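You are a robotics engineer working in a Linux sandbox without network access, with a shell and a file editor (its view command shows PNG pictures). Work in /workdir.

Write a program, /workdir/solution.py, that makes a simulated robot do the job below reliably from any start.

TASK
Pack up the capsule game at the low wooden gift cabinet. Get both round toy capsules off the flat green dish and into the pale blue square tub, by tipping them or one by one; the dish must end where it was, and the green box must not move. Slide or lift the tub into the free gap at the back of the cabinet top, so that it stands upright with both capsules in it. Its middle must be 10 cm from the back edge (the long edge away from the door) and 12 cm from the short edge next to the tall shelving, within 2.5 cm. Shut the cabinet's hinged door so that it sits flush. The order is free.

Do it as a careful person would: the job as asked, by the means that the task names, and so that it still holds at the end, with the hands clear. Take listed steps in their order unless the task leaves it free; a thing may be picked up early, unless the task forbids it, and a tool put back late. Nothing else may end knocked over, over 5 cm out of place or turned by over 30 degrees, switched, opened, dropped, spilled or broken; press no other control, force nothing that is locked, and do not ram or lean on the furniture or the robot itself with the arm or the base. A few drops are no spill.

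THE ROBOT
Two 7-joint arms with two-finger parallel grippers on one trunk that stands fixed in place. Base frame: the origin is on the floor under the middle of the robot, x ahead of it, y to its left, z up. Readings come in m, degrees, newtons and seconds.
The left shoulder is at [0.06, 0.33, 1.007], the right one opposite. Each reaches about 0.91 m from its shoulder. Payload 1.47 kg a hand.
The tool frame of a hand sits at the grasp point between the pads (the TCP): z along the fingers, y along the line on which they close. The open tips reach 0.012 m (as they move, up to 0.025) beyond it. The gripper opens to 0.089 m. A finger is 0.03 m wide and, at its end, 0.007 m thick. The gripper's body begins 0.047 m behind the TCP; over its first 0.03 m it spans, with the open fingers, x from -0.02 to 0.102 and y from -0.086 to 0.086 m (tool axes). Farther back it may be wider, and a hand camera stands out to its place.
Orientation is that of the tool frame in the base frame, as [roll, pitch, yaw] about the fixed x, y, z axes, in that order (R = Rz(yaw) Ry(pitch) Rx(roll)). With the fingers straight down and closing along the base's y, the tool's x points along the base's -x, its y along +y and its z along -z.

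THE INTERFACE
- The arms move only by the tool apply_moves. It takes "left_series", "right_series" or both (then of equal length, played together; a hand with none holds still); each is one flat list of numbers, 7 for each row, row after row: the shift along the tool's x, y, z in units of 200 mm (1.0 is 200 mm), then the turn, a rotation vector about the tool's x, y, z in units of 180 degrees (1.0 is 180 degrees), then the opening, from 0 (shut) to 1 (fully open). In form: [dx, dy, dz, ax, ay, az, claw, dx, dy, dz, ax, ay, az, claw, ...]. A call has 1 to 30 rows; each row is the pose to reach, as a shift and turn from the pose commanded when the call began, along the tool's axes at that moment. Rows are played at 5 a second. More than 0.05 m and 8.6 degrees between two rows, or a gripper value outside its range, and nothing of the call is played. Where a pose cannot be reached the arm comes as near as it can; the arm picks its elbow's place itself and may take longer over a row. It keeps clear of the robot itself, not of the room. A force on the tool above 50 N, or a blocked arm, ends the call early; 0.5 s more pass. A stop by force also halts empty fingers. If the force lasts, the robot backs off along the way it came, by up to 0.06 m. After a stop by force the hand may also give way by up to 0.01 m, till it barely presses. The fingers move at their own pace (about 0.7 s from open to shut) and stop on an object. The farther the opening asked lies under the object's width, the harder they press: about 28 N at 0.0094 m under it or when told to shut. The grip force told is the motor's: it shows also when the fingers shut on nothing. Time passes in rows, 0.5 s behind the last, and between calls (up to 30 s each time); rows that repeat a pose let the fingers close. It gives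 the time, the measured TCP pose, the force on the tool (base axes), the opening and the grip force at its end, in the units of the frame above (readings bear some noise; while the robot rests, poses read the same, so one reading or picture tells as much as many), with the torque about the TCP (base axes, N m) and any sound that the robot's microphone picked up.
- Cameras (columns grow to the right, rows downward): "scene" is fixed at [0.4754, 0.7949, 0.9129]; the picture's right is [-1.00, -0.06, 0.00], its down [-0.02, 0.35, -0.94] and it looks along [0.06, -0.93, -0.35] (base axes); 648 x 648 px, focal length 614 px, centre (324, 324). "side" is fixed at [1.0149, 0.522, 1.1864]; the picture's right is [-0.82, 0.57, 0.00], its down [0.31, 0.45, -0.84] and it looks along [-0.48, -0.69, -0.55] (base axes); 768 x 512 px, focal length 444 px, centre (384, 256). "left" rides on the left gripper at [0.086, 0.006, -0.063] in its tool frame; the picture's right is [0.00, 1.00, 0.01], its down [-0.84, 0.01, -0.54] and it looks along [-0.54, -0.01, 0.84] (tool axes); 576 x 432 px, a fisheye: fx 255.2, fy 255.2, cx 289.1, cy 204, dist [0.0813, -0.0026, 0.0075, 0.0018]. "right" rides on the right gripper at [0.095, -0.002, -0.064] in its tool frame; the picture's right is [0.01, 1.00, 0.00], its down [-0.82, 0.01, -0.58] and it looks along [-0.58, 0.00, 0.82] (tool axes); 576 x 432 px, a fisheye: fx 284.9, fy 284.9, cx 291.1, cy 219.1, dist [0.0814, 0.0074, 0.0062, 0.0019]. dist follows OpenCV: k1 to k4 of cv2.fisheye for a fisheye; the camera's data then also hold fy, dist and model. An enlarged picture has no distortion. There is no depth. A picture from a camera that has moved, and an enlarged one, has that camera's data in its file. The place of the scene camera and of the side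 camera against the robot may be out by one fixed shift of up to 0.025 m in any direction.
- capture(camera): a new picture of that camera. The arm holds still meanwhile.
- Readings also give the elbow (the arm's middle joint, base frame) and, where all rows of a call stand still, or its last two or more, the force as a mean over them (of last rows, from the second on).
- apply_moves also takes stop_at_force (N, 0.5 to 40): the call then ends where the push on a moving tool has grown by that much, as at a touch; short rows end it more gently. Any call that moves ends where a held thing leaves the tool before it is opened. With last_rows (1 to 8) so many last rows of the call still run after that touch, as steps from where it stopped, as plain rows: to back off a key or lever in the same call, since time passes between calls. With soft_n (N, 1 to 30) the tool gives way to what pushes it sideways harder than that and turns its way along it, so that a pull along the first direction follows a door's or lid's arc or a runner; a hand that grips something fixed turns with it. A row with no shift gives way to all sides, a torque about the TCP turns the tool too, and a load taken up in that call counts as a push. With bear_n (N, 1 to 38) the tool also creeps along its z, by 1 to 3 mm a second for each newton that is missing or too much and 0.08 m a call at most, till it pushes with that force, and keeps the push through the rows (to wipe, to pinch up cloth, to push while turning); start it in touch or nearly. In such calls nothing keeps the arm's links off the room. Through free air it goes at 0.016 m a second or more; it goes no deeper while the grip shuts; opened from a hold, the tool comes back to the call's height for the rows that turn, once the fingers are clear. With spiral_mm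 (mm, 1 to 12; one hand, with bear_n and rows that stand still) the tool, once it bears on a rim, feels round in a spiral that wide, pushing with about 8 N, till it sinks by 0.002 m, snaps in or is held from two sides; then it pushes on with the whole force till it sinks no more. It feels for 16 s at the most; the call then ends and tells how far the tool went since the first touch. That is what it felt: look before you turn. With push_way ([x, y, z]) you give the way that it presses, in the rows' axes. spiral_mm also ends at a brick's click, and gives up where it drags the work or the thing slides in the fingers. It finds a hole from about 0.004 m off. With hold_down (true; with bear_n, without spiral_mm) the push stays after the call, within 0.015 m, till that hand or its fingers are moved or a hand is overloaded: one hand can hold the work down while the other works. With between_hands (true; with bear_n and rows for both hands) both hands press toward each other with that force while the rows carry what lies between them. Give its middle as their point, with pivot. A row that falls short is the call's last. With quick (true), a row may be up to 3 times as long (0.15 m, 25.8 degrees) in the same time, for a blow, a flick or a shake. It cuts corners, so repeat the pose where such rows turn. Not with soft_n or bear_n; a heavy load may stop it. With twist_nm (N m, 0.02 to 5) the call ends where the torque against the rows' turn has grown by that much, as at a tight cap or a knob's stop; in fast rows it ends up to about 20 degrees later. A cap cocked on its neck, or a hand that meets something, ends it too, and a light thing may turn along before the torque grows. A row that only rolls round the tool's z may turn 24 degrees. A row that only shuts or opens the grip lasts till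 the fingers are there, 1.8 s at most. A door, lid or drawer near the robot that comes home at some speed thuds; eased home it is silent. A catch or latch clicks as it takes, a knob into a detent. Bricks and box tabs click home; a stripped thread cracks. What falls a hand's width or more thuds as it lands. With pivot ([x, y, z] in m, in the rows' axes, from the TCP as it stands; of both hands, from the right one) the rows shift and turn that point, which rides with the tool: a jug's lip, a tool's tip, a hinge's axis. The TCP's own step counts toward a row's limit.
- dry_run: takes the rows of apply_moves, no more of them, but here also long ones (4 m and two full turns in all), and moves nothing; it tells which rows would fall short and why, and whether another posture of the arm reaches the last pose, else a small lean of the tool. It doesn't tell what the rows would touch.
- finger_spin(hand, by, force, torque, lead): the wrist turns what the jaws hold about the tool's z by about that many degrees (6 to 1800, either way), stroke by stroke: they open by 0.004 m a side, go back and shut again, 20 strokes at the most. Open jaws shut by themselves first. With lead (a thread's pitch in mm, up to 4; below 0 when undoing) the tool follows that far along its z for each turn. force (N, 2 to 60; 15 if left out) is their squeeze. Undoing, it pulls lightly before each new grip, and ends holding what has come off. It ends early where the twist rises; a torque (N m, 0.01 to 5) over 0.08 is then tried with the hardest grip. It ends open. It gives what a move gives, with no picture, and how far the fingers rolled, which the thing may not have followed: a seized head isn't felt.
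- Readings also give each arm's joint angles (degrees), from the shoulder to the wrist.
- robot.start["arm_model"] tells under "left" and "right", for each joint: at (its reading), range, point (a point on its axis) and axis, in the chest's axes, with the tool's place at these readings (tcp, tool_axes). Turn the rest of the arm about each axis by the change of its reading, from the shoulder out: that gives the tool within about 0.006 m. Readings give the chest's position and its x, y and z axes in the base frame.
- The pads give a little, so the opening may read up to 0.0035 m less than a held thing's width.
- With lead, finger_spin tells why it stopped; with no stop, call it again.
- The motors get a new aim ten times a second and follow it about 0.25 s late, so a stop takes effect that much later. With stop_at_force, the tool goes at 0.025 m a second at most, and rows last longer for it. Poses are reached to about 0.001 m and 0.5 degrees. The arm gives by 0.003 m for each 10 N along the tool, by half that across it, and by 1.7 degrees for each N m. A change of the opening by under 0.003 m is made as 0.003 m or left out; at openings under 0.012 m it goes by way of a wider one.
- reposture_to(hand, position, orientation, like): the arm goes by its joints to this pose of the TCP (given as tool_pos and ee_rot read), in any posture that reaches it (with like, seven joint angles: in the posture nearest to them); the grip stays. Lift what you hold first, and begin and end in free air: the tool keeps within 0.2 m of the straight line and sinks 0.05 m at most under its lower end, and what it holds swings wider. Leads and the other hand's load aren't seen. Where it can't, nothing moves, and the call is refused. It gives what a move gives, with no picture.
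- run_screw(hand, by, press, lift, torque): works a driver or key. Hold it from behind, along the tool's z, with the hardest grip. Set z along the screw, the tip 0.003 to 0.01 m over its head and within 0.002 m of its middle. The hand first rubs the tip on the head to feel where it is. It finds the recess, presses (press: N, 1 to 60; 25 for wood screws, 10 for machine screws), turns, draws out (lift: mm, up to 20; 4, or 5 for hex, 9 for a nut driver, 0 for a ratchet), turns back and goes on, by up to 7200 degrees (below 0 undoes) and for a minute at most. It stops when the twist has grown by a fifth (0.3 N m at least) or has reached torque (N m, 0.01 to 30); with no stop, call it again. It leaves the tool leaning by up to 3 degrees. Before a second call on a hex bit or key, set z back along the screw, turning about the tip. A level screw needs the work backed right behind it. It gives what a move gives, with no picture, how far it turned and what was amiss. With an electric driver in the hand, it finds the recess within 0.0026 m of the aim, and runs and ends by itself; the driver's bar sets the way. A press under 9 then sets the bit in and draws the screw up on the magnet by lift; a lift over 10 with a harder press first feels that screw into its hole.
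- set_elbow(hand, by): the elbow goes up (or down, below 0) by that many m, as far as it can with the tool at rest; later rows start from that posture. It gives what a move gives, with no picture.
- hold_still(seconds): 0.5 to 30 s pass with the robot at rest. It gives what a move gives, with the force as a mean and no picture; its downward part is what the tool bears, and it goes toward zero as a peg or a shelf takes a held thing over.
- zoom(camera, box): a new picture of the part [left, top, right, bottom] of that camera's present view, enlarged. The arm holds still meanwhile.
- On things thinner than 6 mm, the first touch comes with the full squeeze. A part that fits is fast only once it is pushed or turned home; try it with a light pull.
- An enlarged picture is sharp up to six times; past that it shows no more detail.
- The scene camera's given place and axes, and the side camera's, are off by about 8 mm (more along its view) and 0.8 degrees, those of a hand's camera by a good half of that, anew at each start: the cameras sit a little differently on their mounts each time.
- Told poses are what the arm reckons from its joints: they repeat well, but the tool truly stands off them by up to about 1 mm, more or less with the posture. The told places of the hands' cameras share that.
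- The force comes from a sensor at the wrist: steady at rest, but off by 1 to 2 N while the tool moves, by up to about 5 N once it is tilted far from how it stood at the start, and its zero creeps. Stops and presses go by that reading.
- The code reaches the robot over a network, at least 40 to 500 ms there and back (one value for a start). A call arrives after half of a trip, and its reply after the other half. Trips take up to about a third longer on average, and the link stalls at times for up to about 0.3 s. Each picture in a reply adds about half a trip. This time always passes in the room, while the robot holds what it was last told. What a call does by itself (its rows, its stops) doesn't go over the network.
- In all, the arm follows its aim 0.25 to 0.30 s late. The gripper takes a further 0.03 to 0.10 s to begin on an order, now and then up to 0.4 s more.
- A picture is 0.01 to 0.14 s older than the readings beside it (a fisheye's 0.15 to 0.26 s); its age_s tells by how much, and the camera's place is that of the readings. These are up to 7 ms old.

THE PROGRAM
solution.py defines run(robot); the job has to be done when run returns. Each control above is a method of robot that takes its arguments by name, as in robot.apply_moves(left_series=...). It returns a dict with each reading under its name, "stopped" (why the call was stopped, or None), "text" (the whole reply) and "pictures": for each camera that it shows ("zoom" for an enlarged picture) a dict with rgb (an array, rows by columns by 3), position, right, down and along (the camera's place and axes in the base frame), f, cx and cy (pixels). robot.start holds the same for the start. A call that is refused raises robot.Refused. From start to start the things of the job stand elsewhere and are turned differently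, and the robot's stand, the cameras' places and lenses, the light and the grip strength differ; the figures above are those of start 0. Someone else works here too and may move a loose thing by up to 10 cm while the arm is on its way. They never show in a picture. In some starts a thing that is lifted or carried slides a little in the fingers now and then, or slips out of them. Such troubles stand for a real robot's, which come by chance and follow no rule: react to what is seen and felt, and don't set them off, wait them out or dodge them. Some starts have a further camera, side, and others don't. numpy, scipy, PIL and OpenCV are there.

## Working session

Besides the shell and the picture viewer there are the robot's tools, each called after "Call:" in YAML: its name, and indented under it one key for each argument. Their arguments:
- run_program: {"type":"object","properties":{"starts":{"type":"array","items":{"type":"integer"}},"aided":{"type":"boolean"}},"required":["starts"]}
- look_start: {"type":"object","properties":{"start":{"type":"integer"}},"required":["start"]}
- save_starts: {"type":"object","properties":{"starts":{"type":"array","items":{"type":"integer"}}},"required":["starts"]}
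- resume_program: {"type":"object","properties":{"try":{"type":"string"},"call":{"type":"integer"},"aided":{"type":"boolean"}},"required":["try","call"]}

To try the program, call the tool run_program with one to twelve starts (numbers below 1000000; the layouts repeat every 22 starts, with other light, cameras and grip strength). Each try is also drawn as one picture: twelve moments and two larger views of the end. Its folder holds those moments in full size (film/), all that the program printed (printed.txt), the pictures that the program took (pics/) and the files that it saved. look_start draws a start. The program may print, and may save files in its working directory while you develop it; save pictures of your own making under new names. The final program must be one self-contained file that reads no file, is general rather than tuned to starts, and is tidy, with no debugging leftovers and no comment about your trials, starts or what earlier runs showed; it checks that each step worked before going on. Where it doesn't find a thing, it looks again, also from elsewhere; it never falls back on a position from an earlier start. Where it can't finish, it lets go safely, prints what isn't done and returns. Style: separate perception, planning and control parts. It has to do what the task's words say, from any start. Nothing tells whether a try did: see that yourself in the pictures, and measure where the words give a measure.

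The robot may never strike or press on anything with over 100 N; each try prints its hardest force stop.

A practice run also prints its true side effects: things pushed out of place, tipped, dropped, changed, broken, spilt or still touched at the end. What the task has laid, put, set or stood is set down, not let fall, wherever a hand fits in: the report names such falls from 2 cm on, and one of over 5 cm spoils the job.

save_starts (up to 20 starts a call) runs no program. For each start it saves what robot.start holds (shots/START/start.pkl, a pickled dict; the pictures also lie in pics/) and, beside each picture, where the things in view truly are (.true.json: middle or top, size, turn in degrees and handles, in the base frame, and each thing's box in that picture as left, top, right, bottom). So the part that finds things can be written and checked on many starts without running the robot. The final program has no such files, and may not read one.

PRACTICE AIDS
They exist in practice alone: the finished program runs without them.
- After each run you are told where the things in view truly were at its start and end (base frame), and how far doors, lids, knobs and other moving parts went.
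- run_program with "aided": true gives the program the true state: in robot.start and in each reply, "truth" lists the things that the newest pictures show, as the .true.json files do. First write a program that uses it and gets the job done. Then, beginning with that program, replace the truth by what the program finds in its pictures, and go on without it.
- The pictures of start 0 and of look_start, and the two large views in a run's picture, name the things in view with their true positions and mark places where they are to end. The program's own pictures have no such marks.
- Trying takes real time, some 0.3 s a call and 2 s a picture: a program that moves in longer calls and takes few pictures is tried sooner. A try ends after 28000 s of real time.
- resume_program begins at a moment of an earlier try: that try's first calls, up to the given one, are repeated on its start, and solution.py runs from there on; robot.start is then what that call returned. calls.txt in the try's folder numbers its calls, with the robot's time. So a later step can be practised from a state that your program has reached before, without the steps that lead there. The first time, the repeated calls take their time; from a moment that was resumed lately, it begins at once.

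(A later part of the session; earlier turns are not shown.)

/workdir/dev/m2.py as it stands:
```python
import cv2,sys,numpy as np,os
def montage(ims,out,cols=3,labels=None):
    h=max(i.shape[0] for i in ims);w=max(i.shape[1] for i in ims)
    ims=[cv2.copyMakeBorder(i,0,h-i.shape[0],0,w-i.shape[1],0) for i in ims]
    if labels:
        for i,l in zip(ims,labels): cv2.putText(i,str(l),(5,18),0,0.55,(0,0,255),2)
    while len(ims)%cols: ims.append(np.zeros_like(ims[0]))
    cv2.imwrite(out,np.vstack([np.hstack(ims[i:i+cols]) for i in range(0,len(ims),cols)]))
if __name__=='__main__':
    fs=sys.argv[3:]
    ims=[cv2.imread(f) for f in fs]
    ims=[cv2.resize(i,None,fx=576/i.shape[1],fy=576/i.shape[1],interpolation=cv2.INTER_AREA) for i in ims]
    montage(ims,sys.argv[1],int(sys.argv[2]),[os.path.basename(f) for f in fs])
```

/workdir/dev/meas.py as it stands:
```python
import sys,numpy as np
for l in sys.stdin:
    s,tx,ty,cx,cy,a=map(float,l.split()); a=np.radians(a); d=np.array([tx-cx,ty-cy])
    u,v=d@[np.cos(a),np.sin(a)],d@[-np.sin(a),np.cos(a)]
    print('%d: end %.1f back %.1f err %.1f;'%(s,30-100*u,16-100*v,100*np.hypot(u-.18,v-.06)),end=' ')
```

Call:
run_program:
  starts: [17606,18713,19814,20915,22016,23117,24218,25319,26420,27521,999000,654321]

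```text
start 17606: the simulator could not run this start; take another

start 18713: the program ran to its end; ended at 257 s after 112 calls; force stops 0; side effects: none; picture: runs/013_start18713/film.png
truly, at the start (base frame, m): toy capsule middle [0.499, -0.657, 0.648], turned 131.0 degrees; ice tub middle [0.661, -0.531, 0.655], turned -151.0 degrees; toy capsule middle [0.552, -0.611, 0.648], turned 131.0 degrees; gift cabinet top top [0.754, -0.556, 0.62], turned -139.0 degrees; gift cabinet door middle [0.703, 0.03, 0.315], turned to 100.0 degrees (shut 0.0, open 105.0)
truly, at the end (base frame, m): toy capsule middle [0.644, -0.698, 0.648], turned 41.0 degrees; ice tub middle [0.66, -0.718, 0.655], turned -139.0 degrees; toy capsule middle [0.68, -0.741, 0.648], turned 39.0 degrees; gift cabinet top top [0.754, -0.556, 0.62], turned -139.0 degrees; gift cabinet door middle [0.641, -0.428, 0.315], turned to -0.0 degrees (shut 0.0, open 105.0)
truly, parts that move: gift cabinet door turns from 0 (shut) to 105 (open) degrees: 100 at the start, -0 to 100 on the way, -0 at the end
Setback: the tub has moved.
Done.

start 19814: the program ran to its end; ended at 231 s after 100 calls; force stops 0; side effects: none; picture: runs/013_start19814/film.png
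truly, at the start (base frame, m): toy capsule middle [0.627, -0.418, 0.649], turned 80.0 degrees; ice tub middle [0.789, -0.251, 0.657], turned 136.0 degrees; toy capsule middle [0.668, -0.349, 0.649], turned 136.0 degrees; gift cabinet top top [0.811, -0.329, 0.622], turned -134.0 degrees; gift cabinet door middle [0.703, 0.248, 0.317], turned to 100.0 degrees (shut 0.0, open 105.0)
truly, at the end (base frame, m): toy capsule middle [0.75, -0.522, 0.649], turned 50.0 degrees; ice tub middle [0.73, -0.502, 0.657], turned 136.0 degrees; toy capsule middle [0.712, -0.485, 0.649], turned 46.0 degrees; gift cabinet top top [0.811, -0.329, 0.622], turned -134.0 degrees; gift cabinet door middle [0.687, -0.213, 0.317], turned to -0.0 degrees (shut 0.0, open 105.0); takings dish middle [0.644, -0.375, 0.632], turned -134.0 degrees
truly, parts that move: gift cabinet door turns from 0 (shut) to 105 (open) degrees: 100 at the start, -0 to 100 on the way, -0 at the end
Done.

start 20915: the program ran to its end; ended at 256 s after 111 calls; force stops 0; side effects: none; picture: runs/013_start20915/film.png
truly, at the start (base frame, m): toy capsule middle [0.617, -0.505, 0.646], turned -101.0 degrees; ice tub middle [0.798, -0.334, 0.654], turned 135.0 degrees; toy capsule middle [0.686, -0.461, 0.646], turned 162.0 degrees; gift cabinet top top [0.866, -0.356, 0.619], turned -128.0 degrees; gift cabinet door middle [0.668, 0.168, 0.314], turned to 89.7 degrees (shut 0.0, open 105.0); takings dish middle [0.654, -0.481, 0.629], turned -128.0 degrees
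truly, at the end (base frame, m): toy capsule middle [0.83, -0.543, 0.645], turned -110.0 degrees; ice tub middle [0.809, -0.53, 0.654], turned 141.0 degrees; toy capsule middle [0.792, -0.517, 0.646], turned 123.0 degrees; gift cabinet top top [0.866, -0.356, 0.619], turned -128.0 degrees; gift cabinet door middle [0.731, -0.252, 0.314], turned to -0.0 degrees (shut 0.0, open 105.0); takings dish middle [0.654, -0.481, 0.629], turned -128.0 degrees
truly, parts that move: gift cabinet door turns from 0 (shut) to 105 (open) degrees: 89.7 at the start, -0 to 89.7 on the way, -0 at the end
Setback: the tub has moved.
Done.

start 22016: the program ran to its end; ended at 230 s after 100 calls; force stops 0; side effects: none; picture: runs/013_start22016/film.png
truly, at the start (base frame, m): toy capsule middle [0.637, -0.372, 0.642], turned 43.0 degrees; ice tub middle [0.815, -0.217, 0.65], turned 140.0 degrees; toy capsule middle [0.705, -0.315, 0.642], turned 146.0 degrees; gift cabinet top top [0.841, -0.295, 0.615], turned -130.0 degrees; gift cabinet door middle [0.679, 0.255, 0.31], turned to 94.7 degrees (shut 0.0, open 105.0); takings dish middle [0.678, -0.35, 0.625], turned -130.0 degrees
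truly, at the end (base frame, m): toy capsule middle [0.754, -0.457, 0.642], turned 3.0 degrees; ice tub middle [0.773, -0.473, 0.65], turned 140.0 degrees; toy capsule middle [0.796, -0.493, 0.642], turned 68.0 degrees; gift cabinet top top [0.841, -0.295, 0.615], turned -130.0 degrees; gift cabinet door middle [0.71, -0.187, 0.31], turned to -0.0 degrees (shut 0.0, open 105.0); takings dish middle [0.678, -0.35, 0.625], turned -130.0 degrees
truly, parts that move: gift cabinet door turns from 0 (shut) to 105 (open) degrees: 94.7 at the start, -0 to 94.7 on the way, -0 at the end
Done.

start 23117: the program ran to its end; ended at 241 s after 100 calls; force stops 0; side effects: none; picture: runs/013_start23117/film.png
truly, at the start (base frame, m): toy capsule middle [0.608, -0.447, 0.638], turned 138.0 degrees; ice tub middle [0.765, -0.325, 0.646], turned -40.0 degrees; toy capsule middle [0.655, -0.395, 0.638], turned 138.0 degrees; gift cabinet top top [0.801, -0.367, 0.611], turned -132.0 degrees; gift cabinet door middle [0.642, 0.17, 0.306], turned to 89.6 degrees (shut 0.0, open 105.0); takings dish middle [0.631, -0.421, 0.621], turned -132.0 degrees
truly, at the end (base frame, m): toy capsule middle [0.712, -0.526, 0.638], turned 50.0 degrees; ice tub middle [0.729, -0.543, 0.646], turned -42.0 degrees; toy capsule middle [0.749, -0.564, 0.638], turned 48.0 degrees; gift cabinet top top [0.801, -0.367, 0.611], turned -132.0 degrees; gift cabinet door middle [0.675, -0.254, 0.306], turned to -0.0 degrees (shut 0.0, open 105.0); takings dish middle [0.631, -0.421, 0.621], turned -132.0 degrees
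truly, parts that move: gift cabinet door turns from 0 (shut) to 105 (open) degrees: 89.6 at the start, -0 to 89.6 on the way, -0 at the end
Done.

start 24218: the program ran to its end; ended at 250 s after 101 calls; force stops 0; side effects: none; picture: runs/013_start24218/film.png
truly, at the start (base frame, m): toy capsule middle [0.477, -0.632, 0.651], turned 133.0 degrees; ice tub middle [0.628, -0.478, 0.659], turned 56.0 degrees; toy capsule middle [0.528, -0.584, 0.651], turned 133.0 degrees; gift cabinet door middle [0.66, 0.07, 0.319], turned to 100.0 degrees (shut 0.0, open 105.0); takings dish middle [0.502, -0.608, 0.634], turned -137.0 degrees
truly, at the end (base frame, m): toy capsule middle [0.63, -0.663, 0.651], turned 40.0 degrees; ice tub middle [0.648, -0.679, 0.659], turned 44.0 degrees; toy capsule middle [0.669, -0.7, 0.651], turned 44.0 degrees; gift cabinet top top [0.735, -0.513, 0.624], turned -137.0 degrees; gift cabinet door middle [0.617, -0.39, 0.319], turned to -0.0 degrees (shut 0.0, open 105.0); matcha wafers box middle [0.796, -0.373, 0.684], turned -136.0 degrees
truly, parts that move: gift cabinet door turns from 0 (shut) to 105 (open) degrees: 100 at the start, -0 to 100 on the way, -0 at the end
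Done.

start 25319: the program ran to its end; ended at 248 s after 99 calls; force stops 0; side effects: none; picture: runs/013_start25319/film.png
truly, at the start (base frame, m): toy capsule middle [0.463, -0.589, 0.656], turned 6.0 degrees; ice tub middle [0.638, -0.425, 0.664], turned 51.0 degrees; toy capsule middle [0.535, -0.548, 0.656], turned 133.0 degrees; gift cabinet top top [0.737, -0.481, 0.629], turned -137.0 degrees; gift cabinet door middle [0.614, 0.062, 0.324], turned to 88.5 degrees (shut 0.0, open 105.0)
truly, at the end (base frame, m): toy capsule middle [0.667, -0.669, 0.656], turned -12.0 degrees; ice tub middle [0.647, -0.648, 0.664], turned 43.0 degrees; toy capsule middle [0.629, -0.628, 0.656], turned 44.0 degrees; gift cabinet top top [0.737, -0.481, 0.629], turned -137.0 degrees; gift cabinet door middle [0.619, -0.358, 0.324], turned to -0.0 degrees (shut 0.0, open 105.0); matcha wafers box middle [0.802, -0.336, 0.689], turned -136.0 degrees; takings dish middle [0.509, -0.572, 0.639], turned -137.0 degrees
truly, parts that move: gift cabinet door turns from 0 (shut) to 105 (open) degrees: 88.5 at the start, -0 to 88.5 on the way, -0 at the end
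Done.

start 26420: the program ran to its end; ended at 229 s after 101 calls; force stops 0; side effects: none; picture: runs/013_start26420/film.png
truly, at the start (base frame, m): toy capsule middle [0.594, -0.476, 0.654], turned 135.0 degrees; ice tub middle [0.767, -0.332, 0.662], turned 135.0 degrees; toy capsule middle [0.668, -0.433, 0.654], turned -19.0 degrees; gift cabinet top top [0.788, -0.41, 0.627], turned -135.0 degrees; gift cabinet door middle [0.688, 0.164, 0.322], turned to 97.7 degrees (shut 0.0, open 105.0); takings dish middle [0.618, -0.452, 0.637], turned -135.0 degrees
truly, at the end (base frame, m): toy capsule middle [0.685, -0.565, 0.654], turned 44.0 degrees; ice tub middle [0.703, -0.581, 0.662], turned 134.0 degrees; toy capsule middle [0.721, -0.6, 0.654], turned -61.0 degrees; gift cabinet top top [0.788, -0.41, 0.627], turned -135.0 degrees; gift cabinet door middle [0.668, -0.29, 0.322], turned to -0.0 degrees (shut 0.0, open 105.0); takings dish middle [0.618, -0.452, 0.637], turned -135.0 degrees
truly, parts that move: gift cabinet door turns from 0 (shut) to 105 (open) degrees: 97.7 at the start, -0 to 97.7 on the way, -0 at the end
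Done.

start 27521: the program ran to its end; ended at 245 s after 101 calls; force stops 0; side effects: none; picture: runs/013_start27521/film.png
truly, at the start (base frame, m): toy capsule middle [0.537, -0.571, 0.656], turned 135.0 degrees; ice tub middle [0.71, -0.426, 0.664], turned 135.0 degrees; toy capsule middle [0.587, -0.522, 0.656], turned 135.0 degrees; gift cabinet top top [0.788, -0.447, 0.629], turned -135.0 degrees; gift cabinet door middle [0.705, 0.141, 0.324], turned to 102.5 degrees (shut 0.0, open 105.0); takings dish middle [0.562, -0.546, 0.639], turned -135.0 degrees
truly, at the end (base frame, m): toy capsule middle [0.687, -0.596, 0.656], turned 46.0 degrees; ice tub middle [0.706, -0.614, 0.664], turned 136.0 degrees; toy capsule middle [0.716, -0.639, 0.655], turned 56.0 degrees; gift cabinet top top [0.788, -0.447, 0.629], turned -135.0 degrees; gift cabinet door middle [0.667, -0.328, 0.324], turned to -0.0 degrees (shut 0.0, open 105.0); takings dish middle [0.562, -0.546, 0.639], turned -135.0 degrees
truly, parts that move: gift cabinet door turns from 0 (shut) to 105 (open) degrees: 102.5 at the start, -0 to 102.5 on the way, -0 at the end
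Done.

start 999000: the program ran to its end; ended at 239 s after 100 calls; force stops 0; side effects: none; picture: runs/013_start999000/film.png
truly, at the start (base frame, m): toy capsule middle [0.603, -0.409, 0.651], turned 133.0 degrees; ice tub middle [0.793, -0.285, 0.659], turned -58.0 degrees; toy capsule middle [0.654, -0.361, 0.651], turned 133.0 degrees; gift cabinet top top [0.793, -0.354, 0.624], turned -137.0 degrees; gift cabinet door middle [0.717, 0.229, 0.319], turned to 100.0 degrees (shut 0.0, open 105.0); bath salts pouch middle [0.568, -0.93, 0.874], turned -149.0 degrees; tissues box middle [0.528, -0.967, 1.084], turned -136.0 degrees; tissues box middle [0.528, -0.967, 1.144], turned -136.0 degrees
truly, at the end (base frame, m): toy capsule middle [0.685, -0.503, 0.651], turned 43.0 degrees; ice tub middle [0.702, -0.522, 0.659], turned -47.0 degrees; toy capsule middle [0.719, -0.542, 0.651], turned 43.0 degrees; gift cabinet top top [0.793, -0.354, 0.624], turned -137.0 degrees; gift cabinet door middle [0.675, -0.231, 0.319], turned to -0.0 degrees (shut 0.0, open 105.0); takings dish middle [0.628, -0.385, 0.634], turned -137.0 degrees
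truly, parts that move: gift cabinet door turns from 0 (shut) to 105 (open) degrees: 100 at the start, -0 to 100 on the way, -0 at the end
Done.

start 654321: the program ran to its end; ended at 243 s after 99 calls; force stops 0; side effects: none; picture: runs/013_start654321/film.png
truly, at the start (base frame, m): toy capsule middle [0.463, -0.589, 0.656], turned 6.0 degrees; ice tub middle [0.638, -0.425, 0.664], turned 50.0 degrees; toy capsule middle [0.535, -0.548, 0.656], turned 133.0 degrees; gift cabinet top top [0.737, -0.481, 0.629], turned -137.0 degrees; gift cabinet door middle [0.614, 0.062, 0.324], turned to 88.5 degrees (shut 0.0, open 105.0); takings dish middle [0.509, -0.572, 0.639], turned -137.0 degrees
truly, at the end (base frame, m): toy capsule middle [0.666, -0.668, 0.656], turned -4.0 degrees; ice tub middle [0.647, -0.648, 0.664], turned 44.0 degrees; toy capsule middle [0.629, -0.631, 0.656], turned 43.0 degrees; gift cabinet top top [0.737, -0.481, 0.629], turned -137.0 degrees; gift cabinet door middle [0.619, -0.358, 0.324], turned to -0.0 degrees (shut 0.0, open 105.0); matcha wafers box middle [0.802, -0.336, 0.689], turned -136.0 degrees; takings dish middle [0.509, -0.572, 0.639], turned -137.0 degrees
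truly, parts that move: gift cabinet door turns from 0 (shut) to 105 (open) degrees: 88.5 at the start, -0 to 88.5 on the way, -0 at the end
Done.
```

```bash
cd /workdir/dev && python3 meas.py <<'EOF'
18713 .66 -.718 .754 -.556 -139
19814 .73 -.502 .811 -.329 -134
20915 .809 -.53 .866 -.356 -128
22016 .773 -.473 .841 -.295 -130
23117 .729 -.543 .801 -.367 -132
24218 .648 -.679 .735 -.513 -137
25319 .647 -.648 .737 -.481 -137
26420 .703 -.581 .788 -.41 -135
27521 .706 -.614 .788 -.447 -135
999000 .702 -.522 .793 -.354 -137
654321 .647 -.648 .737 -.481 -137
EOF
echo; grep -v '#DEV' src.py | cmp - ../solution.py && echo final-in-place; cat ../runs/01[23]*/printed.txt | sort | uniq -c; ls ../runs/013_start18713/pics | tail -4; python3 - <<'EOF'
import glob,cv2,numpy as np
from m2 import montage
ims=[];L=[]
for d in sorted(glob.glob('/workdir/runs/013*')):
    f=sorted(glob.glob(d+'/pics/*right*.png'))
    if len(f)>5: ims.append(cv2.resize(cv2.imread(f[-1]),(384,288))); L.append(d.split('start')[1])
montage(ims,'/workdir/dev/a.png',4,L)
EOF
```

```text
18713: end 12.3 back 9.9 err 0.3; 19814: end 11.9 back 9.8 err 0.2; 20915: end 12.8 back 9.8 err 0.8; 22016: end 12.0 back 9.8 err 0.2; 23117: end 12.1 back 9.6 err 0.4; 24218: end 12.3 back 9.8 err 0.4; 25319: end 12.0 back 9.9 err 0.1; 26420: end 11.9 back 9.9 err 0.1; 27521: end 12.4 back 10.0 err 0.4; 999000: end 11.9 back 9.9 err 0.1; 654321: end 12.0 back 9.9 err 0.1; 
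final-in-place
     23 Done.
      2 Setback: the capsule has moved.
      4 Setback: the tub has moved.
137_right.json
137_right.png
140_right.json
140_right.png
```

View /workdir/dev/a.png

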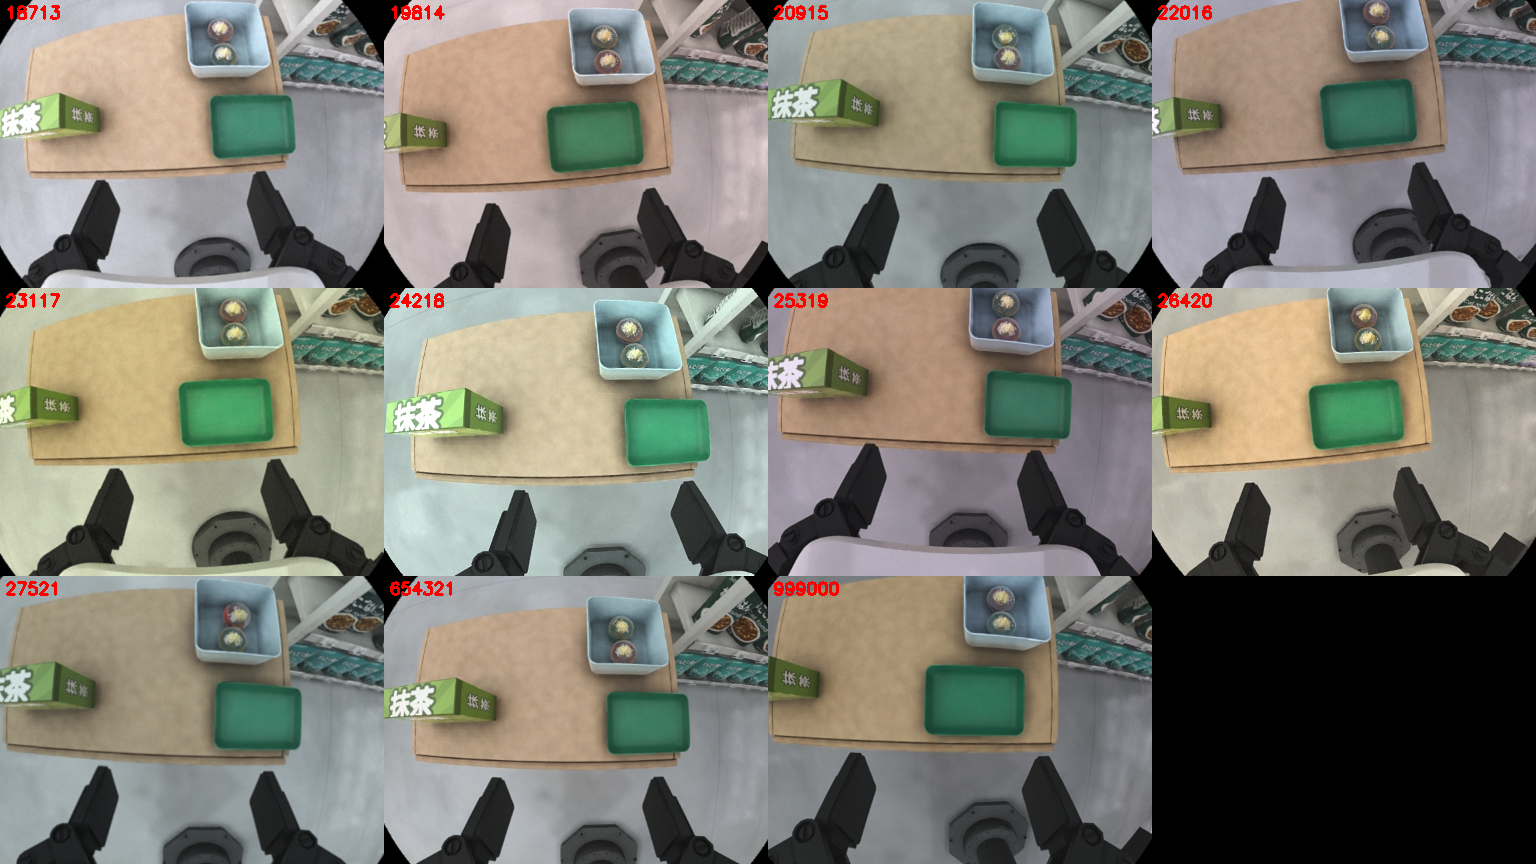

